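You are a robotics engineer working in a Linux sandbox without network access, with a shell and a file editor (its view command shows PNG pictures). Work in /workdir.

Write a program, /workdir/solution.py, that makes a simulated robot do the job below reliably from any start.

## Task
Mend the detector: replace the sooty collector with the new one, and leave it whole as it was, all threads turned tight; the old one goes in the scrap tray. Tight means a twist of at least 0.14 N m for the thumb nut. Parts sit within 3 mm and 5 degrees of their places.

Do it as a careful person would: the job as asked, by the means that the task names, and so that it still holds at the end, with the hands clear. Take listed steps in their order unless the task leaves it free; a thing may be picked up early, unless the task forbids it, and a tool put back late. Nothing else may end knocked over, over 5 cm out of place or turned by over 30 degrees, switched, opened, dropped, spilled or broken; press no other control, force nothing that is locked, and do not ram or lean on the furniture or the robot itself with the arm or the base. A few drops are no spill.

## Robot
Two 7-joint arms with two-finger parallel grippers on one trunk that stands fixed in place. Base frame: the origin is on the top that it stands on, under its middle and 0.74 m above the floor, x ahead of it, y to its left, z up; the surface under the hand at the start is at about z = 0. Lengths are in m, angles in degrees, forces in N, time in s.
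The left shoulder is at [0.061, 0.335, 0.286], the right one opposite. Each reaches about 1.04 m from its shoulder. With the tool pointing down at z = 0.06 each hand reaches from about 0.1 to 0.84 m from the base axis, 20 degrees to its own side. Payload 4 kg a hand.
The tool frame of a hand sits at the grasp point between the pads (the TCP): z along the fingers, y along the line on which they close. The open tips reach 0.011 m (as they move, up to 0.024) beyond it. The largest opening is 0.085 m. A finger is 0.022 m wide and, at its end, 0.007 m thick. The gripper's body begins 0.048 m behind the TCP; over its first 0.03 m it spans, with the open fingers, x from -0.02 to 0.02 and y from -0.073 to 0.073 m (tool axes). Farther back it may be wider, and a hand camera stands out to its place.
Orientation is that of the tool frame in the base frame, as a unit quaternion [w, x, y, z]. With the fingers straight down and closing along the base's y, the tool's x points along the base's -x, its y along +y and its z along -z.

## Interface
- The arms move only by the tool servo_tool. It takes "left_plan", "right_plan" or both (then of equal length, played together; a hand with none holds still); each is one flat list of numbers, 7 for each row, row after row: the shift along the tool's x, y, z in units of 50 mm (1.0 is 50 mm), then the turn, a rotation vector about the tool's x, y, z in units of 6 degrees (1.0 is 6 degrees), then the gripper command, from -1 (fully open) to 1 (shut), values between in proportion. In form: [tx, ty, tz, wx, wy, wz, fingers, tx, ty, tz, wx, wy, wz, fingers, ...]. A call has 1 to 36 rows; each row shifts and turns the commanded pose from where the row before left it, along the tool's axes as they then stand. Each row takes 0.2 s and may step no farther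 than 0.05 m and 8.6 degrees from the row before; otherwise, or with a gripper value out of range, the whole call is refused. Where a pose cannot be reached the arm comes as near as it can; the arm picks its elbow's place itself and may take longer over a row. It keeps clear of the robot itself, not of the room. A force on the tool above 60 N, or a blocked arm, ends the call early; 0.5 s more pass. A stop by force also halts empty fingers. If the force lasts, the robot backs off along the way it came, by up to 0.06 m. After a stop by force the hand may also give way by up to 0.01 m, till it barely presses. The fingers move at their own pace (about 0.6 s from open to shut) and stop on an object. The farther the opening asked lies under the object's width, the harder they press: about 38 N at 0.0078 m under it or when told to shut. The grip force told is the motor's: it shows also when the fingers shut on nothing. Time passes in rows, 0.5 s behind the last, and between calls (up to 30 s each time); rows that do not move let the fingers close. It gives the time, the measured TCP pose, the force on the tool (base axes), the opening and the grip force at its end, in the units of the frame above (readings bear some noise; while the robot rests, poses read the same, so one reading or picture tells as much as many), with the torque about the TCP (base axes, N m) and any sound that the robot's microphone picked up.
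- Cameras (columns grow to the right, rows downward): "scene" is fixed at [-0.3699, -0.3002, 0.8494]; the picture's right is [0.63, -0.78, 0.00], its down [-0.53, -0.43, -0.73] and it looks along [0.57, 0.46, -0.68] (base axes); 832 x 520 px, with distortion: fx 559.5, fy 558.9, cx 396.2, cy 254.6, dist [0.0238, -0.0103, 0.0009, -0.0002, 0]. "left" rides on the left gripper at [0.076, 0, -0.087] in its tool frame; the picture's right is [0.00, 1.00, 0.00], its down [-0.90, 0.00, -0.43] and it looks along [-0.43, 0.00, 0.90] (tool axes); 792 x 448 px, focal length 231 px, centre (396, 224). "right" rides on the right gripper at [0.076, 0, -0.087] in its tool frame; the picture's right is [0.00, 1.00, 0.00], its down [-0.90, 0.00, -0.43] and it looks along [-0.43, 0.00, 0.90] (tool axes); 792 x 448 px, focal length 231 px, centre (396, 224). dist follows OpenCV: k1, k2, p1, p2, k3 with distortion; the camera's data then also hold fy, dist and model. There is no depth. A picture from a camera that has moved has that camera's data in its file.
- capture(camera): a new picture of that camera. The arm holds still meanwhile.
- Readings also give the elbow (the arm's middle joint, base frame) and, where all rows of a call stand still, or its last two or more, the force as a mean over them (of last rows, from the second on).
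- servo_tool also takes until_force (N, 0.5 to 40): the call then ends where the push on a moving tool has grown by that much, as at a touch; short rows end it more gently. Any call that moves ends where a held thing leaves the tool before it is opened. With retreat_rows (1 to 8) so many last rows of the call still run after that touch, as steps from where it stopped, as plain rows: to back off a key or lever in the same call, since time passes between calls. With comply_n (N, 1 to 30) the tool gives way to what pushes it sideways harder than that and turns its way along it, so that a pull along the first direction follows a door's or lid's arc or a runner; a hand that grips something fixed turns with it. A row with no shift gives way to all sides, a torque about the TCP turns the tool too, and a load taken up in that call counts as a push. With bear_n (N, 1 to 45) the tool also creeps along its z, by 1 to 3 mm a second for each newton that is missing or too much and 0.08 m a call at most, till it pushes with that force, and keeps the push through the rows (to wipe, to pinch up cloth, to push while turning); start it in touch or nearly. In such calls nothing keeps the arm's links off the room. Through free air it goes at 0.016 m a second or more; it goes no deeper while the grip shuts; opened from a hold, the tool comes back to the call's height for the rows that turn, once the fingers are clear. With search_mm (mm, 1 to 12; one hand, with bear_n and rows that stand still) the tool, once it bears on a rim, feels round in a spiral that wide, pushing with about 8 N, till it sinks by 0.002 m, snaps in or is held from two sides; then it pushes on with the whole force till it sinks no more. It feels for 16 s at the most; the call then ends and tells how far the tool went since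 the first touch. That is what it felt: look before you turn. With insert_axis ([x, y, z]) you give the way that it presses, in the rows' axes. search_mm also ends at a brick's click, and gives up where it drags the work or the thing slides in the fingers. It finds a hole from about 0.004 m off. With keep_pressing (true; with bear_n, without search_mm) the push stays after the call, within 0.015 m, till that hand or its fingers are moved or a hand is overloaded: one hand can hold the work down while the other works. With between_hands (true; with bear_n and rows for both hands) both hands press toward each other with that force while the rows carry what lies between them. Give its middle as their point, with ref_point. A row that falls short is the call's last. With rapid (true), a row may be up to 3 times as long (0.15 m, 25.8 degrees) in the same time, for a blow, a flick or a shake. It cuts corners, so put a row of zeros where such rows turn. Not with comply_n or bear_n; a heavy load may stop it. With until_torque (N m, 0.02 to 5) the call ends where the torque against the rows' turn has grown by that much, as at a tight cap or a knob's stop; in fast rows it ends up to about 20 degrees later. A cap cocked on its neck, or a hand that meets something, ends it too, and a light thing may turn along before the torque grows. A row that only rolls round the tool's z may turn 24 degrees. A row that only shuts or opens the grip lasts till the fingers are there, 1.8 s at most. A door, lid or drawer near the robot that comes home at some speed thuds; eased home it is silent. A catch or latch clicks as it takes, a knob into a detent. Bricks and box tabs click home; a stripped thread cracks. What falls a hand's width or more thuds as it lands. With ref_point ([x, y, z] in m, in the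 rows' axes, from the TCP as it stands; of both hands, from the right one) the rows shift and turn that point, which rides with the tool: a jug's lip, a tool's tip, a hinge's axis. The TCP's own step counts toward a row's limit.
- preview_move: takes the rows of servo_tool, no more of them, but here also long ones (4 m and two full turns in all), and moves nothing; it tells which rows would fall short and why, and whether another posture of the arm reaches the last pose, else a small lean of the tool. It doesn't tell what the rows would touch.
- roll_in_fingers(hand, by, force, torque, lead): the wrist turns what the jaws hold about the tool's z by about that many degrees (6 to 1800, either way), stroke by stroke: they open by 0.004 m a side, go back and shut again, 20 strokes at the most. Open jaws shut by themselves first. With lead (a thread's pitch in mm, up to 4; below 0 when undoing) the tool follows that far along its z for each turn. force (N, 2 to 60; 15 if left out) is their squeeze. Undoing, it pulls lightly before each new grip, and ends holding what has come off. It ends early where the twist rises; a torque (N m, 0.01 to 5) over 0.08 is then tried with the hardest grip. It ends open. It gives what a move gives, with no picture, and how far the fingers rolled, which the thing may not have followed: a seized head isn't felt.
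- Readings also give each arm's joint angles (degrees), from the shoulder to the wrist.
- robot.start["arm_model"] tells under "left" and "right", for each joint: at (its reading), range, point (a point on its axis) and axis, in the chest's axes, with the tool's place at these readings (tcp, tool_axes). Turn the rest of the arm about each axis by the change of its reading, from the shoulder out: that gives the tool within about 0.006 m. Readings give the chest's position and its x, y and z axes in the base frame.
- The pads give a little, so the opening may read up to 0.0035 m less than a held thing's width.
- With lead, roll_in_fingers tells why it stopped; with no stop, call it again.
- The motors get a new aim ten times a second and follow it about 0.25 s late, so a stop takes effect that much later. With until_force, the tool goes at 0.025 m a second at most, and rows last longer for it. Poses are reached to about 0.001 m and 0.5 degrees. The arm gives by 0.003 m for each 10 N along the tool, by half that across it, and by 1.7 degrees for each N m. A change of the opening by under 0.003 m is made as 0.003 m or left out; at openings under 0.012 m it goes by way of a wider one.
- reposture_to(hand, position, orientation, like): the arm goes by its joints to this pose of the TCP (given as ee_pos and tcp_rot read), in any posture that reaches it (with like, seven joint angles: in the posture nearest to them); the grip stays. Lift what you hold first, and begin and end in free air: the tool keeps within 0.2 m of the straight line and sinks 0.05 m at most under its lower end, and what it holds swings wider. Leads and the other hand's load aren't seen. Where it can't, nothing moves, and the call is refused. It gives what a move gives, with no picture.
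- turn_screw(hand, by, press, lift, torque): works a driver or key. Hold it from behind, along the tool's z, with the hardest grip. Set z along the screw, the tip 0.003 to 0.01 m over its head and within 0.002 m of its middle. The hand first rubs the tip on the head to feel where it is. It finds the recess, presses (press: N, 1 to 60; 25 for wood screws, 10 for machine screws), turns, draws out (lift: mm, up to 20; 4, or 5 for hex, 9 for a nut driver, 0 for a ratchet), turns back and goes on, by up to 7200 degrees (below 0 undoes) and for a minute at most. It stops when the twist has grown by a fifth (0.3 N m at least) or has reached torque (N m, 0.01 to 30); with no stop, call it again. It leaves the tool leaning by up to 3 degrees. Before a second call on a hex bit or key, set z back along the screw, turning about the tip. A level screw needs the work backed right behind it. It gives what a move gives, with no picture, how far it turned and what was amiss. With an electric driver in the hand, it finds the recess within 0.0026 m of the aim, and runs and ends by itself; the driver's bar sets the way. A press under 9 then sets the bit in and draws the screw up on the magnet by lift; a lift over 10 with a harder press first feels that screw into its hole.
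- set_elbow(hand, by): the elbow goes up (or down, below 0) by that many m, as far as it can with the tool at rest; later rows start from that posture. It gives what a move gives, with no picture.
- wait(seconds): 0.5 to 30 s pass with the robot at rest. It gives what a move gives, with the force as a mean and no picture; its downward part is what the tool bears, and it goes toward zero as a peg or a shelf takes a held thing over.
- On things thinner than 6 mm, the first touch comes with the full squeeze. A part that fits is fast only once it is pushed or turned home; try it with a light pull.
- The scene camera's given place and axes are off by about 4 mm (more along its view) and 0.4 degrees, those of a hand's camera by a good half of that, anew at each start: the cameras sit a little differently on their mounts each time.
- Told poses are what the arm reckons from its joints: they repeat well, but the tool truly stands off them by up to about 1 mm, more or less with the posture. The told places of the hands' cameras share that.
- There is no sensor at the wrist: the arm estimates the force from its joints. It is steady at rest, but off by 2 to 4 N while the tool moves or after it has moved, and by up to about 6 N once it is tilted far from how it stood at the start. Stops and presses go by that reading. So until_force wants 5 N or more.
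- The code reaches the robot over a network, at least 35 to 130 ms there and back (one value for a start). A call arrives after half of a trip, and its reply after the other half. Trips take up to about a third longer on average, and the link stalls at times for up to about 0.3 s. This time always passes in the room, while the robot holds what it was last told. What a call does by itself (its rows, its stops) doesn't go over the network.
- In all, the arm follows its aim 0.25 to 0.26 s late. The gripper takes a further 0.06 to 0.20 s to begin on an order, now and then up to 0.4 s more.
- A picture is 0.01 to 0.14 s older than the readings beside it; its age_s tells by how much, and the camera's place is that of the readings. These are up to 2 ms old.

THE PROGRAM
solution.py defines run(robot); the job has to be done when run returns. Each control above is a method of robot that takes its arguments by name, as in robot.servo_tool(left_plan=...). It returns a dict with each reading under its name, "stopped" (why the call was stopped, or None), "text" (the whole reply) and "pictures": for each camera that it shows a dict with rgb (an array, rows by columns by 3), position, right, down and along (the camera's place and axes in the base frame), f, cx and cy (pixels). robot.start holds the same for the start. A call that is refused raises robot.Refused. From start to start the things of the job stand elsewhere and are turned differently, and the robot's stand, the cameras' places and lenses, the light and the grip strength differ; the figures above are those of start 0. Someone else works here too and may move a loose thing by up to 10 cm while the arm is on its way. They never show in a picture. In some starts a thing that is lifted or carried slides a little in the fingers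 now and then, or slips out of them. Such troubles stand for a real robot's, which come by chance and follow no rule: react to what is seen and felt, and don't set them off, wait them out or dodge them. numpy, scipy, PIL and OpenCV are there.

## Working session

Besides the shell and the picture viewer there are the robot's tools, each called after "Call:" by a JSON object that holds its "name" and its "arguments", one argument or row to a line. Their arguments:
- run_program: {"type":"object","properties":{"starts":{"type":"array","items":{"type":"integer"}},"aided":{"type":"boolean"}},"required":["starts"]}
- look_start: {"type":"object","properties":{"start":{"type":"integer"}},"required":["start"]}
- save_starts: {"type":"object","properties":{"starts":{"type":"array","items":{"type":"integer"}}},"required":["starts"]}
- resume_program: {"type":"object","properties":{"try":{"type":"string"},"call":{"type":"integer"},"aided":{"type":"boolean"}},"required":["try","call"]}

Start 0 reads:
time_s: 0.0
left_ee_pos: [0.4346, 0.4521, 0.3963]
left_tcp_rot: [0.0, -0.001, 1.0, 0.0]
left_ft_force: [0.0, 0.0, 0.0]
left_moment: [0.0, 0.0, 0.0]
left_opening: 0.0852
left_grip_force: 0.1
left_joint angles: [13.4, 12.1, 41.3, 78.9, -8.0, 91.9, -153.1]
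left_elbow: [0.1521, 0.315, 0.6958]
right_ee_pos: [0.374, 0.0408, 0.2975]
right_tcp_rot: [0.0, 0.0, 1.0, 0.0]
right_ft_force: [0.0, 0.0, 0.0]
right_moment: [0.0, 0.0, 0.0]
right_opening: 0.0852
right_grip_force: 0.1
right_joint angles: [49.4, 24.9, -0.4, 76.2, 0.1, 78.9, 130.3]
right_elbow: [0.1801, -0.1991, 0.6668]
chest position: [0.0001, 0.0, 0.2856]
chest axes: [[1.0, 0.0, 0.0], [0.0, 1.0, 0.0], [0.0, 0.0, 1.0]]
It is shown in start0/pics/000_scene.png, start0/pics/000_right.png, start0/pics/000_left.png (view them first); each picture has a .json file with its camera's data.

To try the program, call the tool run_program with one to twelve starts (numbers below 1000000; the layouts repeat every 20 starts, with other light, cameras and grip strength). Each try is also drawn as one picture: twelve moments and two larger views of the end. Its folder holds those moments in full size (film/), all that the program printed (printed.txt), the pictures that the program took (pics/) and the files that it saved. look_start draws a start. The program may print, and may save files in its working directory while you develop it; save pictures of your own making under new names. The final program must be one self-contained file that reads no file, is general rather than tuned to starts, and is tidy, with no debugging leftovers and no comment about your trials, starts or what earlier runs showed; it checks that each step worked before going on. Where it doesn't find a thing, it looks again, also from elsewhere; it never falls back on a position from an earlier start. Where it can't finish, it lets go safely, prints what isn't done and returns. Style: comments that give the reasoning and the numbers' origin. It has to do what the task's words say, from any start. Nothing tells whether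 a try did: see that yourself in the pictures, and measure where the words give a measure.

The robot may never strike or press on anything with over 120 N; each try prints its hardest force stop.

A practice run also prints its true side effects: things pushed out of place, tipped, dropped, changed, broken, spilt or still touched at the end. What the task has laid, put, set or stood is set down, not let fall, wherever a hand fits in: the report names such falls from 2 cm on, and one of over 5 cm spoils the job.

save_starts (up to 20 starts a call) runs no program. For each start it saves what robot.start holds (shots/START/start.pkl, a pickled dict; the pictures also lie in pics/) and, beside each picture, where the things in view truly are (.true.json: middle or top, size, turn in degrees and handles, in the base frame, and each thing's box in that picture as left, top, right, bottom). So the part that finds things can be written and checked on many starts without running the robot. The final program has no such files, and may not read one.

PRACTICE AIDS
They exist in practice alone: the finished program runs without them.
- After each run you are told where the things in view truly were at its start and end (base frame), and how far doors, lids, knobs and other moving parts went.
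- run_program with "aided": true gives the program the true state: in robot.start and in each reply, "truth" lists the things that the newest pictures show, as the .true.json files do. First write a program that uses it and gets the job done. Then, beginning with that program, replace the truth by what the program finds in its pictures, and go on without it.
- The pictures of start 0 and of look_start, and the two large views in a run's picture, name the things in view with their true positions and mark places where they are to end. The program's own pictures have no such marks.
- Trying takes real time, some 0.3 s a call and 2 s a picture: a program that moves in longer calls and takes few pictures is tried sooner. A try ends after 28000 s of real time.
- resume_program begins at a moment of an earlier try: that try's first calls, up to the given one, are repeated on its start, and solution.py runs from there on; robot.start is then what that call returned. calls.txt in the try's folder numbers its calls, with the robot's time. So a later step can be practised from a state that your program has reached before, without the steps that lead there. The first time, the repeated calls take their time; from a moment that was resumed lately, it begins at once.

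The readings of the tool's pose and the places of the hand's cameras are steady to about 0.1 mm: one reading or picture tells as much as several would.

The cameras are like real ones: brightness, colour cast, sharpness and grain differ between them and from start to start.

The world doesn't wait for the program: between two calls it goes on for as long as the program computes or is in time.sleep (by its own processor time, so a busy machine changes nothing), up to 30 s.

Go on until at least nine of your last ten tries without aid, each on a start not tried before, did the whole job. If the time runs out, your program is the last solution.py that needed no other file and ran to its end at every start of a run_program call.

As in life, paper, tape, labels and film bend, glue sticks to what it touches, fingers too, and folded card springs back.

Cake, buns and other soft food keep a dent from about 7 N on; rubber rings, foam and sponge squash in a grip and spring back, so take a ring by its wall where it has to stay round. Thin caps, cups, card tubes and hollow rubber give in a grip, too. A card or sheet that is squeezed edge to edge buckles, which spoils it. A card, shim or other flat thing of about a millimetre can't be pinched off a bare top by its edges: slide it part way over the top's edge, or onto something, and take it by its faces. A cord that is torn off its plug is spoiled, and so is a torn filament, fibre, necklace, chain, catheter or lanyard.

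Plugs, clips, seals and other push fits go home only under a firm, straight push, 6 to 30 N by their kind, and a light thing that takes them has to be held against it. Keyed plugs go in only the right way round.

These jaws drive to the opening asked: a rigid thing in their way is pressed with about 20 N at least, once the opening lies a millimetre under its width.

```bash
cd /workdir; ls -laR . | head -50; cat start0/pics/*.json; nproc; free -g; python3 -c "import cv2, scipy, numpy; print(cv2.__version__, scipy.__version__, numpy.__version__)"
```

```text
.:
total 16
drwxr-xr-x  4 agent agent 4096 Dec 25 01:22 .
drwxr-xr-x 22 root  root  4096 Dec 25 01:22 ..
drwxr-xr-x  2 agent agent 4096 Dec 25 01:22 pics
drwxr-xr-x  3 agent agent 4096 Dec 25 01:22 start0

./pics:
total 8
drwxr-xr-x 2 agent agent 4096 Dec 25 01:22 .
drwxr-xr-x 4 agent agent 4096 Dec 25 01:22 ..

./start0:
total 12
drwxr-xr-x 3 agent agent 4096 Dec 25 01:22 .
drwxr-xr-x 4 agent agent 4096 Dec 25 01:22 ..
drwxr-xr-x 2 agent agent 4096 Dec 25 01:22 pics

./start0/pics:
total 1440
drwxr-xr-x 2 agent agent   4096 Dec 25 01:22 .
drwxr-xr-x 3 agent agent   4096 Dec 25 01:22 ..
-rw-r--r-- 1 agent agent    196 Jan  1  1970 000_left.json
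-rw-r--r-- 1 agent agent 428397 Jan  1  1970 000_left.png
-rw-r--r-- 1 agent agent    194 Jan  1  1970 000_right.json
-rw-r--r-- 1 agent agent 497176 Jan  1  1970 000_right.png
-rw-r--r-- 1 agent agent    277 Jan  1  1970 000_scene.json
-rw-r--r-- 1 agent agent 523852 Jan  1  1970 000_scene.png
{"position": [0.3589, 0.4523, 0.4839], "right": [-0.0007, 1.0, -0.0015], "down": [0.9026, 0.0013, 0.4303], "along": [0.4303, -0.001, -0.9026], "f": 230.9, "cx": 396.0, "cy": 224.0, "age_s": 0.021}{"position": [0.297, 0.0399, 0.3842], "right": [0.0023, 1.0, -0.0001], "down": [0.9028, -0.002, 0.4299], "along": [0.4299, -0.0011, -0.9028], "f": 230.9, "cx": 396.0, "cy": 224.0, "age_s": 0.03}{"position": [-0.3699, -0.3002, 0.8494], "right": [0.6296, -0.7769, 0.0], "down": [-0.5279, -0.4278, -0.7337], "along": [0.57, 0.4619, -0.6795], "f": 559.5, "cx": 396.2, "cy": 254.6, "fy": 558.9, "dist": [0.0238, -0.0103, 0.0009, -0.0002, 0], "model": "radial", "age_s": 0.098}2
               total        used        free      shared  buff/cache   available
Mem:               3           0           3           0           0           3
Swap:              0           0           0
4.12.0 1.16.1 2.3.5
```

View /workdir/start0/pics/000_scene.png

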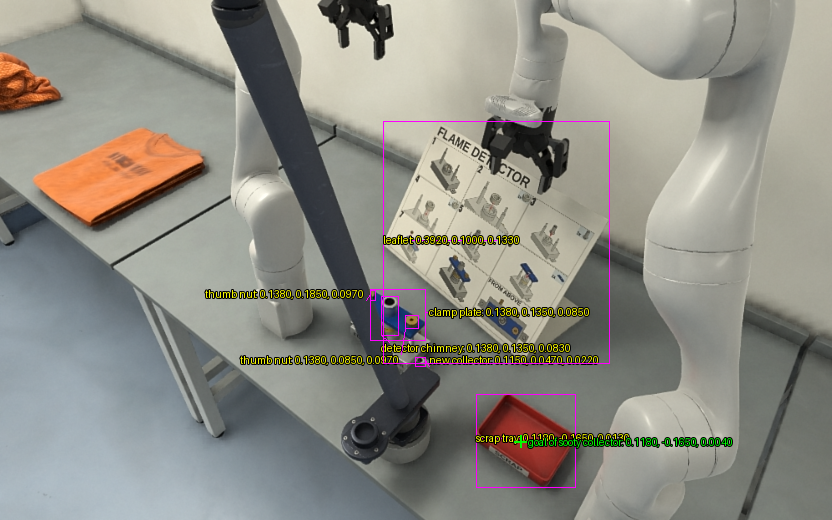

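View /workdir/start0/pics/000_right.png

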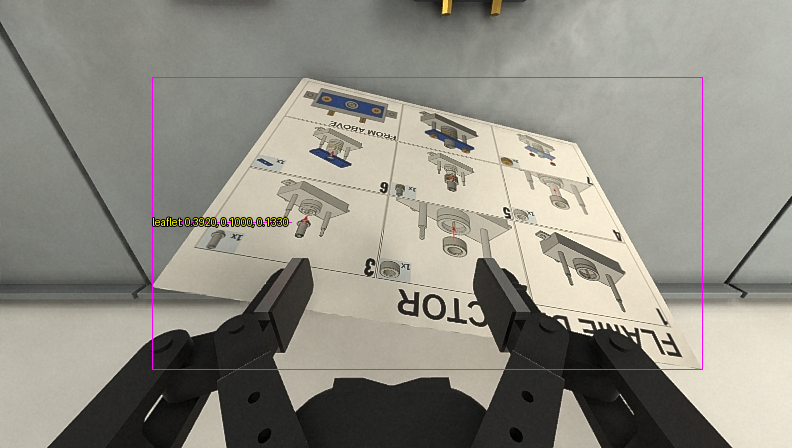

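View /workdir/start0/pics/000_left.png

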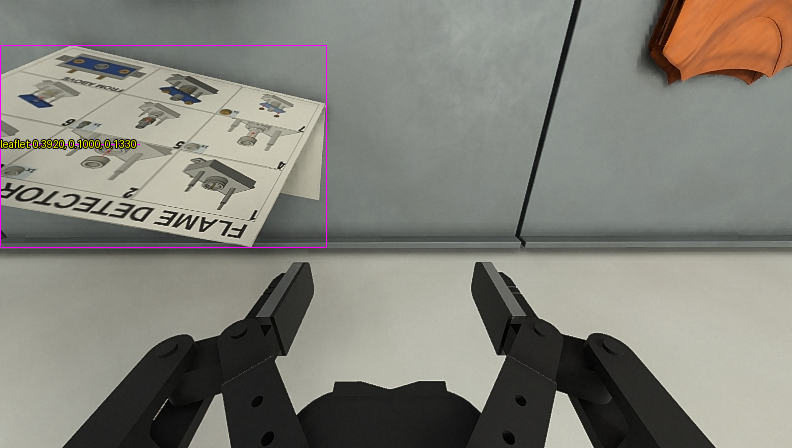

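Call:
{"name": "save_starts", "arguments": {
  "starts": [0,1,2,3,4,5,6,7,8,9,10,11,12,13,14,15,16,17,18,19]
}}

```text
shots/0: start.pkl, pics/000_scene.true.json, pics/000_right.true.json, pics/000_left.true.json
shots/1: start.pkl, pics/000_scene.true.json, pics/000_right.true.json, pics/000_left.true.json
shots/2: start.pkl, pics/000_scene.true.json, pics/000_right.true.json, pics/000_left.true.json
shots/3: start.pkl, pics/000_scene.true.json, pics/000_right.true.json, pics/000_left.true.json
shots/4: start.pkl, pics/000_scene.true.json, pics/000_right.true.json, pics/000_left.true.json
shots/5: start.pkl, pics/000_scene.true.json, pics/000_right.true.json, pics/000_left.true.json
shots/6: start.pkl, pics/000_scene.true.json, pics/000_right.true.json, pics/000_left.true.json
shots/7: start.pkl, pics/000_scene.true.json, pics/000_right.true.json, pics/000_left.true.json
shots/8: start.pkl, pics/000_scene.true.json, pics/000_right.true.json, pics/000_left.true.json
shots/9: start.pkl, pics/000_scene.true.json, pics/000_right.true.json, pics/000_left.true.json
shots/10: start.pkl, pics/000_scene.true.json, pics/000_right.true.json, pics/000_left.true.json
shots/11: start.pkl, pics/000_scene.true.json, pics/000_right.true.json, pics/000_left.true.json
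shots/12: start.pkl, pics/000_scene.true.json, pics/000_right.true.json, pics/000_left.true.json
shots/13: start.pkl, pics/000_scene.true.json, pics/000_right.true.json, pics/000_left.true.json
shots/14: start.pkl, pics/000_scene.true.json, pics/000_right.true.json, pics/000_left.true.json
shots/15: start.pkl, pics/000_scene.true.json, pics/000_right.true.json, pics/000_left.true.json
shots/16: start.pkl, pics/000_scene.true.json, pics/000_right.true.json, pics/000_left.true.json
shots/17: start.pkl, pics/000_scene.true.json, pics/000_right.true.json, pics/000_left.true.json
shots/18: start.pkl, pics/000_scene.true.json, pics/000_right.true.json, pics/000_left.true.json
shots/19: start.pkl, pics/000_scene.true.json, pics/000_right.true.json, pics/000_left.true.json
```

```bash
cd /workdir; ls -R shots/0; cat shots/0/pics/000_scene.true.json; echo; python3 -c "
import pickle
d=pickle.load(open('shots/0/start.pkl','rb'))
for k,v in d.items():
    if k=='pictures':
        for c,p in v.items(): print(c,{a:(b if a!='rgb' else b.shape) for a,b in p.items()})
    else: print(k,repr(v))
"
```

```text
shots/0:
pics
start.pkl

shots/0/pics:
000_left.json
000_left.png
000_left.true.json
000_right.json
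000_right.png
000_right.true.json
000_scene.json
000_scene.png
000_scene.true.json
{"time_s": 0.0, "things": [{"name": "new collector", "centre": [0.115, 0.047, 0.022], "size": [0.026, 0.025, 0.044], "yaw": -99.0, "tilt": 0, "foot_top_z": [0.0, 0.044], "box": [415, 357, 425, 366]}, {"name": "detector chimney", "centre": [0.138, 0.135, 0.083], "size": [0.044, 0.044, 0.066], "yaw": -90.0, "tilt": 0, "foot_top_z": [0.05, 0.116], "box": [381, 296, 398, 335]}, {"name": "clamp plate", "centre": [0.138, 0.135, 0.085], "size": [0.128, 0.042, 0.01], "yaw": -90.0, "tilt": 0, "foot_top_z": [0.08, 0.09], "box": [370, 289, 425, 340]}, {"name": "thumb nut", "centre": [0.138, 0.185, 0.097], "size": [0.022, 0.022, 0.014], "yaw": -90.0, "tilt": 0, "foot_top_z": [0.09, 0.104], "box": [370, 290, 375, 300]}, {"name": "thumb nut", "centre": [0.138, 0.085, 0.097], "size": [0.022, 0.022, 0.014], "yaw": -90.0, "tilt": 0, "foot_top_z": [0.09, 0.104], "box": [405, 315, 418, 328]}, {"name": "scrap tray", "top": [0.118, -0.165, 0.004], "size": [0.116, 0.086], "yaw": -90.0}, {"name": "leaflet", "centre": [0.392, 0.1, 0.133], "size": [0.42, 0.193, 0.265], "yaw": -102.0, "tilt": 0, "foot_top_z": [0.0, 0.265], "box": [383, 121, 609, 363]}, {"name": "scrap tray", "centre": [0.118, -0.165, 0.013], "size": [0.13, 0.1, 0.026], "yaw": -90.0, "tilt": 0, "foot_top_z": [0.0, 0.026], "box": [476, 394, 575, 487]}]}
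stopped None
text 'time_s: 0.0\nleft_ee_pos: [0.4346, 0.4521, 0.3963]\nleft_tcp_rot: [0.0, -0.001, 1.0, 0.0]\nleft_ft_force: [0.0, 0.0, 0.0]\nleft_moment: [0.0, 0.0, 0.0]\nleft_opening: 0.0852\nleft_grip_force: 0.1\nleft_joint angles: [13.4, 12.1, 41.3, 78.9, -8.0, 91.9, -153.1]\nleft_elbow: [0.1521, 0.315, 0.6958]\nright_ee_pos: [0.374, 0.0408, 0.2975]\nright_tcp_rot: [0.0, 0.0, 1.0, 0.0]\nright_ft_force: [0.0, 0.0, 0.0]\nright_moment: [0.0, 0.0, 0.0]\nright_opening: 0.0852\nright_grip_force: 0.1\nright_joint angles: [49.4, 24.9, -0.4, 76.2, 0.1, 78.9, 130.3]\nright_elbow: [0.1801, -0.1991, 0.6668]\nchest position: [0.0001, 0.0, 0.2856]\nchest axes: [[1.0, 0.0, 0.0], [0.0, 1.0, 0.0], [0.0, 0.0, 1.0]]'
time_s 0.0
left_ee_pos [0.4346, 0.4521, 0.3963]
left_tcp_rot [0.0, -0.001, 1.0, 0.0]
left_ft_force [0.0, 0.0, 0.0]
left_moment [0.0, 0.0, 0.0]
left_opening 0.0852
left_grip_force 0.1
left_joint angles [13.4, 12.1, 41.3, 78.9, -8.0, 91.9, -153.1]
left_elbow [0.1521, 0.315, 0.6958]
right_ee_pos [0.374, 0.0408, 0.2975]
right_tcp_rot [0.0, 0.0, 1.0, 0.0]
right_ft_force [0.0, 0.0, 0.0]
right_moment [0.0, 0.0, 0.0]
right_opening 0.0852
right_grip_force 0.1
right_joint angles [49.4, 24.9, -0.4, 76.2, 0.1, 78.9, 130.3]
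right_elbow [0.1801, -0.1991, 0.6668]
chest position [0.0001, 0.0, 0.2856]
chest axes [[1.0, 0.0, 0.0], [0.0, 1.0, 0.0], [0.0, 0.0, 1.0]]
scene {'position': array([-0.3699, -0.3002,  0.8494]), 'right': array([ 0.6296, -0.7769,  0.    ]), 'down': array([-0.5279, -0.4278, -0.7337]), 'along': array([ 0.57  ,  0.4619, -0.6795]), 'f': 559.5, 'cx': 396.2, 'cy': 254.6, 'fy': 558.9, 'dist': array([ 0.0238, -0.0103,  0.0009, -0.0002,  0.    ]), 'model': 'radial', 'age_s': 0.098, 'rgb': (520, 832, 3)}
right {'position': array([0.297 , 0.0399, 0.3842]), 'right': array([ 2.3e-03,  1.0e+00, -1.0e-04]), 'down': array([ 0.9028, -0.002 ,  0.4299]), 'along': array([ 0.4299, -0.0011, -0.9028]), 'f': 230.9, 'cx': 396.0, 'cy': 224.0, 'age_s': 0.03, 'rgb': (448, 792, 3)}
left {'position': array([0.3589, 0.4523, 0.4839]), 'right': array([-7.0e-04,  1.0e+00, -1.5e-03]), 'down': array([0.9026, 0.0013, 0.4303]), 'along': array([ 0.4303, -0.001 , -0.9026]), 'f': 230.9, 'cx': 396.0, 'cy': 224.0, 'age_s': 0.021, 'rgb': (448, 792, 3)}
arm_model {'left': {'at': [13.36, 12.13, 41.28, 78.9, -8.02, 91.91, -153.13], 'range': [[-175.0, 175.0], [-126.0, 126.0], [-175.0, 175.0], [2.0, 145.0], [-175.0, 175.0], [-117.0, 117.0], [-175.0, 175.0]], 'point': [[0.06, 0.33, -0.1283], [0.0612, 0.3352, 0.0], [0.1057, 0.3312, 0.2057], [0.1516, 0.3154, 0.4105], [0.3401, 0.4044, 0.4166], [0.4345, 0.4523, 0.4201], [0.4346, 0.4521, 0.2526]], 'axis': [[0.0, 0.0, -1.0], [0.231, 0.973, 0.0], [0.2044, -0.0485, 0.9777], [-0.4539, 0.8802, 0.1386], [0.8904, 0.454, 0.0333], [-0.4542, 0.8909, -0.0009], [0.0003, -0.0008, -1.0]], 'slides': [False, False, False, False, False, False, False], 'tcp': [0.4347, 0.4519, 0.1106], 'tool_axes': [[-1.0, -0.0025, -0.0003], [-0.0025, 1.0, -0.0008], [0.0003, -0.0008, -1.0]]}, 'right': {'at': [49.35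, 24.93, -0.36, 76.17, 0.15, 78.89, 130.28], 'range': [[-175.0, 175.0], [-126.0, 126.0], [-175.0, 175.0], [2.0, 145.0], [-175.0, 175.0], [-117.0, 117.0], [-175.0, 175.0]], 'point': [[0.06, -0.33, -0.1283], [0.0641, -0.3335, 0.0], [0.1267, -0.2704, 0.1908], [0.1796, -0.199, 0.3816], [0.307, -0.0388, 0.3415], [0.3741, 0.0406, 0.3211], [0.374, 0.0407, 0.1537]], 'axis': [[0.0, 0.0, 1.0], [-0.7587, 0.6514, 0.0], [-0.2746, -0.3198, -0.9068], [-0.7624, 0.6471, 0.0026], [-0.6346, -0.7485, 0.1925], [-0.7627, 0.6467, 0.0001], [-0.0002, -0.0003, 1.0]], 'slides': [False, False, False, False, False, False, False], 'tcp': [0.374, 0.0408, 0.0116], 'tool_axes': [[-1.0, 0.0002, -0.0002], [0.0002, 1.0, 0.0003], [0.0002, 0.0003, -1.0]]}}
```

```bash
cd /workdir; python3 -c "
import json,pickle
for s in range(20):
    d=pickle.load(open(f'shots/{s}/start.pkl','rb'))
    print('---',s,d['left_ee_pos'],d['right_ee_pos'],d['chest position'], d['pictures']['scene']['position'])
    seen={}
    for c in ['scene','left','right']:
        t=json.load(open(f'shots/{s}/pics/000_{c}.true.json'))
        t=t if isinstance(t,list) else t.get('things',t)
        for o in t:
            k=(o['name'],str(o.get('middle',o.get('top'))))
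            if k not in seen:
                seen[k]=1
                print('   ',c,{a:b for a,b in o.items() if a not in ('box',)})
" | head -120
```

```text
--- 0 [0.4346, 0.4521, 0.3963] [0.374, 0.0408, 0.2975] [0.0001, 0.0, 0.2856] [-0.3699 -0.3002  0.8494]
    scene {'name': 'new collector', 'centre': [0.115, 0.047, 0.022], 'size': [0.026, 0.025, 0.044], 'yaw': -99.0, 'tilt': 0, 'foot_top_z': [0.0, 0.044]}
    scene {'name': 'detector chimney', 'centre': [0.138, 0.135, 0.083], 'size': [0.044, 0.044, 0.066], 'yaw': -90.0, 'tilt': 0, 'foot_top_z': [0.05, 0.116]}
    scene {'name': 'clamp plate', 'centre': [0.138, 0.135, 0.085], 'size': [0.128, 0.042, 0.01], 'yaw': -90.0, 'tilt': 0, 'foot_top_z': [0.08, 0.09]}
    scene {'name': 'thumb nut', 'centre': [0.138, 0.185, 0.097], 'size': [0.022, 0.022, 0.014], 'yaw': -90.0, 'tilt': 0, 'foot_top_z': [0.09, 0.104]}
    scene {'name': 'scrap tray', 'top': [0.118, -0.165, 0.004], 'size': [0.116, 0.086], 'yaw': -90.0}
    scene {'name': 'leaflet', 'centre': [0.392, 0.1, 0.133], 'size': [0.42, 0.193, 0.265], 'yaw': -102.0, 'tilt': 0, 'foot_top_z': [0.0, 0.265]}
    scene {'name': 'scrap tray', 'centre': [0.118, -0.165, 0.013], 'size': [0.13, 0.1, 0.026], 'yaw': -90.0, 'tilt': 0, 'foot_top_z': [0.0, 0.026]}
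--- 1 [0.4057, 0.5594, 0.3788] [0.3758, 0.0148, 0.3097] [0.0001, 0.0001, 0.2859] [-0.8603  1.3155  1.0935]
    scene {'name': 'new collector', 'centre': [0.115, 0.117, 0.022], 'size': [0.026, 0.025, 0.044], 'yaw': -140.0, 'tilt': 0, 'foot_top_z': [0.0, 0.044]}
    scene {'name': 'detector chimney', 'centre': [0.038, 0.135, 0.083], 'size': [0.044, 0.044, 0.066], 'yaw': -90.0, 'tilt': 0, 'foot_top_z': [0.05, 0.116]}
    scene {'name': 'clamp plate', 'centre': [0.038, 0.135, 0.085], 'size': [0.128, 0.042, 0.01], 'yaw': -90.0, 'tilt': 0, 'foot_top_z': [0.08, 0.09]}
    scene {'name': 'thumb nut', 'centre': [0.038, 0.185, 0.097], 'size': [0.022, 0.022, 0.014], 'yaw': -90.0, 'tilt': 0, 'foot_top_z': [0.09, 0.104]}
    scene {'name': 'leaflet', 'centre': [0.309, 0.256, 0.133], 'size': [0.42, 0.193, 0.265], 'yaw': -93.0, 'tilt': 0, 'foot_top_z': [0.0, 0.265]}
--- 2 [0.4314, 0.5441, 0.3124] [0.3758, 0.0138, 0.3365] [-0.0001, 0.0, 0.2857] [-0.1978 -0.5286  0.7368]
    scene {'name': 'new collector', 'centre': [0.182, -0.018, 0.022], 'size': [0.026, 0.025, 0.044], 'yaw': 170.0, 'tilt': 0, 'foot_top_z': [0.0, 0.044]}
    scene {'name': 'detector chimney', 'centre': [0.138, 0.135, 0.083], 'size': [0.044, 0.044, 0.066], 'yaw': -90.0, 'tilt': 0, 'foot_top_z': [0.05, 0.116]}
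    scene {'name': 'clamp plate', 'centre': [0.138, 0.135, 0.085], 'size': [0.128, 0.042, 0.01], 'yaw': -90.0, 'tilt': 0, 'foot_top_z': [0.08, 0.09]}
    scene {'name': 'thumb nut', 'centre': [0.138, 0.185, 0.097], 'size': [0.022, 0.022, 0.014], 'yaw': -90.0, 'tilt': 0, 'foot_top_z': [0.09, 0.104]}
    scene {'name': 'scrap tray', 'top': [0.118, -0.165, 0.004], 'size': [0.116, 0.086], 'yaw': -90.0}
    scene {'name': 'leaflet', 'centre': [0.337, 0.163, 0.133], 'size': [0.42, 0.193, 0.265], 'yaw': -86.0, 'tilt': 0, 'foot_top_z': [0.0, 0.265]}
--- 3 [0.3335, 0.4896, 0.3797] [0.4592, 0.0259, 0.3606] [-0.0, -0.0001, 0.2857] [-0.4788 -0.4601  1.0714]
    scene {'name': 'new collector', 'centre': [0.258, -0.018, 0.022], 'size': [0.026, 0.025, 0.044], 'yaw': 24.0, 'tilt': 0, 'foot_top_z': [0.0, 0.044]}
    scene {'name': 'detector chimney', 'centre': [0.138, 0.135, 0.083], 'size': [0.044, 0.044, 0.066], 'yaw': -90.0, 'tilt': 0, 'foot_top_z': [0.05, 0.116]}
    scene {'name': 'clamp plate', 'centre': [0.138, 0.135, 0.085], 'size': [0.128, 0.042, 0.01], 'yaw': -90.0, 'tilt': 0, 'foot_top_z': [0.08, 0.09]}
    scene {'name': 'thumb nut', 'centre': [0.138, 0.185, 0.097], 'size': [0.022, 0.022, 0.014], 'yaw': -90.0, 'tilt': 0, 'foot_top_z': [0.09, 0.104]}
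    scene {'name': 'scrap tray', 'top': [0.118, -0.165, 0.004], 'size': [0.116, 0.086], 'yaw': -90.0}
    scene {'name': 'leaflet', 'centre': [0.377, 0.252, 0.133], 'size': [0.42, 0.193, 0.265], 'yaw': -93.0, 'tilt': 0, 'foot_top_z': [0.0, 0.265]}
--- 4 [0.366, 0.4481, 0.3725] [0.3761, 0.0123, 0.367] [-0.0001, -0.0, 0.2857] [-0.2797 -0.3074  0.764 ]
    scene {'name': 'new collector', 'centre': [0.281, 0.146, 0.022], 'size': [0.026, 0.025, 0.044], 'yaw': -114.0, 'tilt': 0, 'foot_top_z': [0.0, 0.044]}
    scene {'name': 'detector chimney', 'centre': [0.138, 0.135, 0.083], 'size': [0.044, 0.044, 0.066], 'yaw': -90.0, 'tilt': 0, 'foot_top_z': [0.05, 0.116]}
    scene {'name': 'clamp plate', 'centre': [0.138, 0.135, 0.085], 'size': [0.128, 0.042, 0.01], 'yaw': -90.0, 'tilt': 0, 'foot_top_z': [0.08, 0.09]}
    scene {'name': 'thumb nut', 'centre': [0.138, 0.185, 0.097], 'size': [0.022, 0.022, 0.014], 'yaw': -90.0, 'tilt': 0, 'foot_top_z': [0.09, 0.104]}
    scene {'name': 'scrap tray', 'top': [0.184, -0.045, 0.004], 'size': [0.116, 0.086], 'yaw': 11.0}
    scene {'name': 'leaflet', 'centre': [0.441, 0.111, 0.133], 'size': [0.42, 0.193, 0.265], 'yaw': -96.0, 'tilt': 0, 'foot_top_z': [0.0, 0.265]}
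    scene {'name': 'scrap tray', 'centre': [0.184, -0.045, 0.013], 'size': [0.13, 0.1, 0.026], 'yaw': 11.0, 'tilt': 0, 'foot_top_z': [0.0, 0.026]}
--- 5 [0.428, 0.4579, 0.3826] [0.4572, -0.0504, 0.3714] [0.0, -0.0, 0.2859] [-0.1758 -0.4388  0.7714]
    scene {'name': 'new collector', 'centre': [0.056, -0.145, 0.022], 'size': [0.026, 0.025, 0.044], 'yaw': 26.0, 'tilt': 0, 'foot_top_z': [0.0, 0.044]}
    scene {'name': 'detector chimney', 'centre': [0.138, 0.085, 0.083], 'size': [0.044, 0.044, 0.066], 'yaw': -90.0, 'tilt': 0, 'foot_top_z': [0.05, 0.116]}
    scene {'name': 'clamp plate', 'centre': [0.138, 0.085, 0.085], 'size': [0.128, 0.042, 0.01], 'yaw': -90.0, 'tilt': 0, 'foot_top_z': [0.08, 0.09]}
    scene {'name': 'thumb nut', 'centre': [0.138, 0.135, 0.097], 'size': [0.022, 0.022, 0.014], 'yaw': -90.0, 'tilt': 0, 'foot_top_z': [0.09, 0.104]}
    scene {'name': 'scrap tray', 'top': [0.184, -0.058, 0.004], 'size': [0.116, 0.086], 'yaw': -179.0}
    scene {'name': 'leaflet', 'centre': [0.456, 0.03, 0.133], 'size': [0.42, 0.193, 0.265], 'yaw': -100.0, 'tilt': 0, 'foot_top_z': [0.0, 0.265]}
--- 6 [0.4586, 0.5423, 0.3538] [0.3768, 0.0014, 0.3441] [-0.0001, -0.0001, 0.2858] [-0.3501  0.6142  0.8695]
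    scene {'name': 'new collector', 'centre': [0.091, -0.031, 0.022], 'size': [0.026, 0.025, 0.044], 'yaw': -75.0, 'tilt': 0, 'foot_top_z': [0.0, 0.044]}
    scene {'name': 'detector chimney', 'centre': [0.138, 0.135, 0.083], 'size': [0.044, 0.044, 0.066], 'yaw': -90.0, 'tilt': 0, 'foot_top_z': [0.05, 0.116]}
    scene {'name': 'clamp plate', 'centre': [0.138, 0.135, 0.085], 'size': [0.128, 0.042, 0.01], 'yaw': -90.0, 'tilt': 0, 'foot_top_z': [0.08, 0.09]}
    scene {'name': 'thumb nut', 'centre': [0.138, 0.185, 0.097], 'size': [0.022, 0.022, 0.014], 'yaw': -90.0, 'tilt': 0, 'foot_top_z': [0.09, 0.104]}
    scene {'name': 'scrap tray', 'top': [0.118, -0.165, 0.004], 'size': [0.116, 0.086], 'yaw': -90.0}
    scene {'name': 'leaflet', 'centre': [0.304, 0.086, 0.133], 'size': [0.42, 0.193, 0.265], 'yaw': -86.0, 'tilt': 0, 'foot_top_z': [0.0, 0.265]}
--- 7 [0.4182, 0.4667, 0.3462] [0.3728, 0.0506, 0.3203] [-0.0001, -0.0001, 0.2858] [-0.2933  0.4962  0.9139]
    scene {'name': 'new collector', 'centre': [0.017, 0.235, 0.022], 'size': [0.026, 0.025, 0.044], 'yaw': -124.0, 'tilt': 0, 'foot_top_z': [0.0, 0.044]}
    scene {'name': 'detector chimney', 'centre': [0.138, 0.135, 0.083], 'size': [0.044, 0.044, 0.066], 'yaw': -90.0, 'tilt': 0, 'foot_top_z': [0.05, 0.116]}
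    scene {'name': 'clamp plate', 'centre': [0.138, 0.135, 0.085], 'size': [0.128, 0.042, 0.01], 'yaw': -90.0, 'tilt': 0, 'foot_top_z': [0.08, 0.09]}
    scene {'name': 'thumb nut', 'centre': [0.138, 0.185, 0.097], 'size': [0.022, 0.022, 0.014], 'yaw': -90.0, 'tilt': 0, 'foot_top_z': [0.09, 0.104]}
    scene {'name': 'scrap tray', 'top': [0.118, -0.165, 0.004], 'size': [0.116, 0.086], 'yaw': -90.0}
    scene {'name': 'leaflet', 'centre': [0.372, 0.019, 0.133], 'size': [0.42, 0.193, 0.265], 'yaw': -84.0, 'tilt': 0, 'foot_top_z': [0.0, 0.265]}
--- 8 [0.4137, 0.4622, 0.3032] [0.3737, 0.0389, 0.3255] [0.0, 0.0001, 0.2858] [-0.3239 -0.4635  0.6972]
    scene {'name': 'new collector', 'centre': [0.231, 0.239, 0.022], 'size': [0.026, 0.025, 0.044], 'yaw': 154.0, 'tilt': 0, 'foot_top_z': [0.0, 0.044]}
    scene {'name': 'detector chimney', 'centre': [0.138, 0.135, 0.083], 'size': [0.044, 0.044, 0.066], 'yaw': -90.0, 'tilt': 0, 'foot_top_z': [0.05, 0.116]}
    scene {'name': 'clamp plate', 'centre': [0.138, 0.135, 0.085], 'size': [0.128, 0.042, 0.01], 'yaw': -90.0, 'tilt': 0, 'foot_top_z': [0.08, 0.09]}
    scene {'name': 'thumb nut', 'centre': [0.138, 0.185, 0.097], 'size': [0.022, 0.022, 0.014], 'yaw': -90.0, 'tilt': 0, 'foot_top_z': [0.09, 0.104]}
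    scene {'name': 'scrap tray', 'top': [0.118, -0.165, 0.004], 'size': [0.116, 0.086], 'yaw': -90.0}
    scene {'name': 'leaflet', 'centre': [0.442, 0.056, 0.133], 'size': [0.42, 0.193, 0.265], 'yaw': -105.0, 'tilt': 0, 'foot_top_z': [0.0, 0.265]}
--- 9 [0.3685, 0.5072, 0.3931] [0.4571, 0.047, 0.3624] [-0.0002, 0.0, 0.2858] [-0.5597  0.7923  1.0015]
    scene {'name': 'new collector', 'centre': [0.145, 0.011, 0.022], 'size': [0.026, 0.025, 0.044], 'yaw': 163.0, 'tilt': 0, 'foot_top_z': [0.0, 0.044]}
    scene {'name': 'detector chimney', 'centre': [0.138, 0.135, 0.083], 'size': [0.044, 0.044, 0.066], 'yaw': -90.0, 'tilt': 0, 'foot_top_z': [0.05, 0.116]}
    scene {'name': 'clamp plate', 'centre': [0.138, 0.135, 0.085], 'size': [0.128, 0.042, 0.01], 'yaw': -90.0, 'tilt': 0, 'foot_top_z': [0.08, 0.09]}
    scene {'name': 'thumb nut', 'centre': [0.138, 0.185, 0.097], 'size': [0.022, 0.022, 0.014], 'yaw': -90.0, 'tilt': 0, 'foot_top_z': [0.09, 0.104]}
    scene {'name': 'scrap tray', 'top': [0.118, -0.165, 0.004], 'size': [0.116, 0.086], 'yaw': -90.0}
    scene {'name': 'leaflet', 'centre': [0.45, 0.164, 0.133], 'size': [0.42, 0.193, 0.265], 'yaw': -81.0, 'tilt': 0, 'foot_top_z': [0.0, 0.265]}
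--- 10 [0.4294, 0.6541, 0.2915] [0.3753, 0.0241, 0.2709] [0.0, 0.0001, 0.2858] [-0.4428 -0.6008  0.9319]
    scene {'name': 'new collector', 'centre': [0.045, -0.105, 0.022], 'size': [0.026, 0.025, 0.044], 'yaw': 128.0, 'tilt': 0, 'foot_top_z': [0.0, 0.044]}
    scene {'name': 'detector chimney', 'centre': [0.138, 0.185, 0.083], 'size': [0.044, 0.044, 0.066], 'yaw': -90.0, 'tilt': 0, 'foot_top_z': [0.05, 0.116]}
    scene {'name': 'clamp plate', 'centre': [0.138, 0.185, 0.085], 'size': [0.128, 0.042, 0.01], 'yaw': -90.0, 'tilt': 0, 'foot_top_z': [0.08, 0.09]}
    scene {'name': 'thumb nut', 'centre': [0.138, 0.235, 0.097], 'size': [0.022, 0.022, 0.014], 'yaw': -90.0, 'tilt': 0, 'foot_top_z': [0.09, 0.104]}
    scene {'name': 'scrap tray', 'top': [0.181, -0.021, 0.004], 'size': [0.116, 0.086], 'yaw': -95.0}
    scene {'name': 'leaflet', 'centre': [0.42, 0.073, 0.133], 'size': [0.42, 0.193, 0.265], 'yaw': -87.0, 'tilt': 0, 'foot_top_z': [0.0, 0.265]}
    scene {'name': 'scrap tray', 'centre': [0.181, -0.021, 0.013], 'size': [0.13, 0.1, 0.026], 'yaw': -95.0, 'tilt': 0, 'foot_top_z': [0.0, 0.026]}
--- 11 [0.4263, 0.5445, 0.3067] [0.3733, 0.0477, 0.2712] [0.0, 0.0001, 0.2856] [-0.2144 -0.3809  0.876 ]
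    scene {'name': 'new collector', 'centre': [0.271, 0.095, 0.022], 'size': [0.026, 0.025, 0.044], 'yaw': -38.0, 'tilt': 0, 'foot_top_z': [0.0, 0.044]}
    scene {'name': 'detector chimney', 'centre': [0.138, 0.135, 0.083], 'size': [0.044, 0.044, 0.066], 'yaw': -90.0, 'tilt': 0, 'foot_top_z': [0.05, 0.116]}
    scene {'name': 'clamp plate', 'centre': [0.138, 0.135, 0.085], 'size': [0.128, 0.042, 0.01], 'yaw': -90.0, 'tilt': 0, 'foot_top_z': [0.08, 0.09]}
    scene {'name': 'thumb nut', 'centre': [0.138, 0.185, 0.097], 'size': [0.022, 0.022, 0.014], 'yaw': -90.0, 'tilt': 0, 'foot_top_z': [0.09, 0.104]}
    scene {'name': 'scrap tray', 'top': [0.118, -0.165, 0.004], 'size': [0.116, 0.086], 'yaw': -90.0}
    scene {'name': 'leaflet', 'centre': [0.455, 0.137, 0.133], 'size': [0.42, 0.193, 0.265], 'yaw': -94.0, 'tilt': 0, 'foot_top_z': [0.0, 0.265]}
    scene {'name': 'scrap tray', 'centre': [0.118, -0.165, 0.013], 'size': [0.13, 0.1, 0.026], 'yaw': -90.0, 'tilt': 0, 'foot_top_z': [0.0, 0.026]}
--- 12 [0.4183, 0.4671, 0.3372] [0.3753, 0.0254, 0.307] [0.0, 0.0001, 0.286] [-0.4403 -0.4578  1.0592]
    scene {'name': 'new collector', 'centre': [0.066, 0.241, 0.022], 'size': [0.026, 0.025, 0.044], 'yaw': -53.0, 'tilt': 0, 'foot_top_z': [0.0, 0.044]}
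    scene {'name': 'detector chimney', 'centre': [0.138, 0.135, 0.083], 'size': [0.044, 0.044, 0.066], 'yaw': -90.0, 'tilt': 0, 'foot_top_z': [0.05, 0.116]}
    scene {'name': 'clamp plate', 'centre': [0.138, 0.135, 0.085], 'size': [0.128, 0.042, 0.01], 'yaw': -90.0, 'tilt': 0, 'foot_top_z': [0.08, 0.09]}
    scene {'name': 'thumb nut', 'centre': [0.138, 0.185, 0.097], 'size': [0.022, 0.022, 0.014], 'yaw': -90.0, 'tilt': 0, 'foot_top_z': [0.09, 0.104]}
    scene {'name': 'scrap tray', 'top': [0.174, -0.056, 0.004], 'size': [0.116, 0.086], 'yaw': 145.0}
    scene {'name': 'leaflet', 'centre': [0.464, 0.118, 0.133], 'size': [0.42, 0.193, 0.265], 'yaw': -101.0, 'tilt': 0, 'foot_top_z': [0.0, 0.265]}
    scene {'name': 'scrap tray', 'centre': [0.174, -0.056, 0.013], 'size': [0.13, 0.1, 0.026], 'yaw': 145.0, 'tilt': 0, 'foot_top_z': [0.0, 0.026]}
--- 13 [0.3986, 0.3691, 0.3157] [0.3747, -0.0327, 0.3018] [-0.0001, -0.0001, 0.2858] [-0.0121 -0.4525  0.8156]
    scene {'name': 'new collector', 'centre': [0.084, 0.199, 0.022], 'size': [0.026, 0.025, 0.044], 'yaw': 22.0, 'tilt': 0, 'foot_top_z': [0.0, 0.044]}
    scene {'name': 'detector chimney', 'centre': [0.138, 0.085, 0.083], 'size': [0.044, 0.044, 0.066], 'yaw': -90.0, 'tilt': 0, 'foot_top_z': [0.05, 0.116]}
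    scene {'name': 'clamp plate', 'centre': [0.138, 0.085, 0.085], 'size': [0.128, 0.042, 0.01], 'yaw': -90.0, 'tilt': 0, 'foot_top_z': [0.08, 0.09]}
    scene {'name': 'thumb nut', 'centre': [0.138, 0.135, 0.097], 'size': [0.022, 0.022, 0.014], 'yaw': -90.0, 'tilt': 0, 'foot_top_z': [0.09, 0.104]}
    scene {'name': 'scrap tray', 'top': [0.137, -0.103, 0.004], 'size': [0.116, 0.086], 'yaw': 73.0}
    scene {'name': 'leaflet', 'centre': [0.446, 0.186, 0.133], 'size': [0.42, 0.193, 0.265], 'yaw': -84.0, 'tilt': 0, 'foot_top_z': [0.0, 0.265]}
    scene {'name': 'scrap tray', 'centre': [0.137, -0.103, 0.013], 'size': [0.13, 0.1, 0.026], 'yaw': 73.0, 'tilt': 0, 'foot_top_z': [0.0, 0.026]}
--- 14 [0.3779, 0.5587, 0.3308] [0.3717, 0.0591, 0.2714] [0.0, -0.0002, 0.2857] [-0.4006 -0.4375  1.2083]
    scene {'name': 'new collector', 'centre': [0.174, 0.26, 0.022], 'size': [0.026, 0.025, 0.044], 'yaw': 28.0, 'tilt': 0, 'foot_top_z': [0.0, 0.044]}
    scene {'name': 'detector chimney', 'centre': [0.138, 0.135, 0.083], 'size': [0.044, 0.044, 0.066], 'yaw': -90.0, 'tilt': 0, 'foot_top_z': [0.05, 0.116]}
    scene {'name': 'clamp plate', 'centre': [0.138, 0.135, 0.085], 'size': [0.128, 0.042, 0.01], 'yaw': -90.0, 'tilt': 0, 'foot_top_z': [0.08, 0.09]}
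    scene {'name': 'thumb nut', 'centre': [0.138, 0.185, 0.097], 'size': [0.022, 0.022, 0.014], 'yaw': -90.0, 'tilt': 0, 'foot_top_z': [0.09, 0.104]}
    scene {'name': 'scrap tray', 'top': [0.118, -0.165, 0.004], 'size': [0.116, 0.086], 'yaw': -90.0}
    scene {'name': 'leaflet', 'centre': [0.343, 0.192, 0.133], 'size': [0.42, 0.193, 0.265], 'yaw': -91.0, 'tilt': 0, 'foot_top_z': [0.0, 0.265]}
    scene {'name': 'scrap tray', 'centre': [0.118, -0.165, 0.013], 'size': [0.13, 0.1, 0.026], 'yaw': -90.0, 'tilt': 0, 'foot_top_z': [0.0, 0.026]}
--- 15 [0.4586, 0.5651, 0.3253] [0.3696, 0.0696, 0.3931] [0.0, -0.0, 0.2858] [-0.3713 -0.1918  0.9779]
    scene {'name': 'new collector', 'centre': [0.162, 0.089, 0.022], 'size': [0.026, 0.025, 0.044], 'yaw': 103.0, 'tilt': 0, 'foot_top_z': [0.0, 0.044]}
    scene {'name': 'detector chimney', 'centre': [0.038, 0.135, 0.083], 'size': [0.044, 0.044, 0.066], 'yaw': -90.0, 'tilt': 0, 'foot_top_z': [0.05, 0.116]}
    scene {'name': 'clamp plate', 'centre': [0.038, 0.135, 0.085], 'size': [0.128, 0.042, 0.01], 'yaw': -90.0, 'tilt': 0, 'foot_top_z': [0.08, 0.09]}
    scene {'name': 'thumb nut', 'centre': [0.038, 0.185, 0.097], 'size': [0.022, 0.022, 0.014], 'yaw': -90.0, 'tilt': 0, 'foot_top_z': [0.09, 0.104]}
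    scene {'name': 'scrap tray', 'top': [0.018, -0.165, 0.004], 'size': [0.116, 0.086], 'yaw': -90.0}
    scene {'name': 'leaflet', 'centre': [0.346, 0.171, 0.133], 'size': [0.42, 0.193, 0.265], 'yaw': -107.0, 'tilt': 0, 'foot_top_z': [0.0, 0.265]}
--- 16 [0.4163, 0.5983, 0.3122] [0.3761, 0.002, 0.3076] [0.0, -0.0001, 0.2858] [-0.3509 -0.317   0.7929]
    scene {'name': 'new collector', 'centre': [0.158, -0.009, 0.022], 'size': [0.026, 0.025, 0.044], 'yaw': 64.0, 'tilt': 0, 'foot_top_z': [0.0, 0.044]}
```

```bash
cd /workdir; python3 -c "
import json,pickle,numpy as np,cv2
for s in range(20):
    d=pickle.load(open(f'shots/{s}/start.pkl','rb'))
    t=json.load(open(f'shots/{s}/pics/000_scene.true.json'))['things']
    out=f'{s:2d} '
    for n in ['detector chimney','new collector','scrap tray','leaflet']:
        o=[o for o in t if o['name']==n]
        if o:
            o=o[0]; c=o.get('centre',o.get('top')); out+=f'{n[:7]} {c[0]:.3f} {c[1]:6.3f} {o[\"yaw\"]:5.0f} | '
    print(out, sorted(set(o['name'] for o in t)-{'detector chimney','new collector','scrap tray','leaflet','thumb nut','clamp plate'}))
for k in range(0,20,10):
    ims=[pickle.load(open(f'shots/{s}/start.pkl','rb'))['pictures']['scene']['rgb'][:,:,::-1] for s in range(k,k+10)]
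    ims=[cv2.resize(i,None,fx=0.75,fy=0.75,interpolation=cv2.INTER_AREA) for i in ims]
    ims+= [ims[0]*0]*2
    cv2.imwrite(f'/tmp/m{k}.png',np.vstack([np.hstack(ims[i*3:i*3+3]) for i in range(4)]))
"
```

```text
 0 detecto 0.138  0.135   -90 | new col 0.115  0.047   -99 | scrap t 0.118 -0.165   -90 | leaflet 0.392  0.100  -102 |  []
 1 detecto 0.038  0.135   -90 | new col 0.115  0.117  -140 | leaflet 0.309  0.256   -93 |  []
 2 detecto 0.138  0.135   -90 | new col 0.182 -0.018   170 | scrap t 0.118 -0.165   -90 | leaflet 0.337  0.163   -86 |  []
 3 detecto 0.138  0.135   -90 | new col 0.258 -0.018    24 | scrap t 0.118 -0.165   -90 | leaflet 0.377  0.252   -93 |  []
 4 detecto 0.138  0.135   -90 | new col 0.281  0.146  -114 | scrap t 0.184 -0.045    11 | leaflet 0.441  0.111   -96 |  []
 5 detecto 0.138  0.085   -90 | new col 0.056 -0.145    26 | scrap t 0.184 -0.058  -179 | leaflet 0.456  0.030  -100 |  []
 6 detecto 0.138  0.135   -90 | new col 0.091 -0.031   -75 | scrap t 0.118 -0.165   -90 | leaflet 0.304  0.086   -86 |  []
 7 detecto 0.138  0.135   -90 | new col 0.017  0.235  -124 | scrap t 0.118 -0.165   -90 | leaflet 0.372  0.019   -84 |  []
 8 detecto 0.138  0.135   -90 | new col 0.231  0.239   154 | scrap t 0.118 -0.165   -90 | leaflet 0.442  0.056  -105 |  []
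 9 detecto 0.138  0.135   -90 | new col 0.145  0.011   163 | scrap t 0.118 -0.165   -90 | leaflet 0.450  0.164   -81 |  []
10 detecto 0.138  0.185   -90 | new col 0.045 -0.105   128 | scrap t 0.181 -0.021   -95 | leaflet 0.420  0.073   -87 |  []
11 detecto 0.138  0.135   -90 | new col 0.271  0.095   -38 | scrap t 0.118 -0.165   -90 | leaflet 0.455  0.137   -94 |  []
12 detecto 0.138  0.135   -90 | new col 0.066  0.241   -53 | scrap t 0.174 -0.056   145 | leaflet 0.464  0.118  -101 |  []
13 detecto 0.138  0.085   -90 | new col 0.084  0.199    22 | scrap t 0.137 -0.103    73 | leaflet 0.446  0.186   -84 |  []
14 detecto 0.138  0.135   -90 | new col 0.174  0.260    28 | scrap t 0.118 -0.165   -90 | leaflet 0.343  0.192   -91 |  []
15 detecto 0.038  0.135   -90 | new col 0.162  0.089   103 | scrap t 0.018 -0.165   -90 | leaflet 0.346  0.171  -107 |  []
16 detecto 0.138  0.185   -90 | new col 0.158 -0.009    64 | scrap t 0.118 -0.115   -90 | leaflet 0.359  0.214  -101 |  []
17 detecto 0.138  0.135   -90 | new col 0.261  0.187   -62 | scrap t 0.192 -0.032   -84 | leaflet 0.456  0.194  -104 |  []
18 detecto 0.138  0.135   -90 | new col 0.087  0.068   124 | scrap t 0.118 -0.165   -90 | leaflet 0.426  0.100   -84 |  []
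19 detecto 0.062 -0.135    90 | new col 0.148  0.030    59 | scrap t 0.082  0.165    90 |  ['sooty collector']
```

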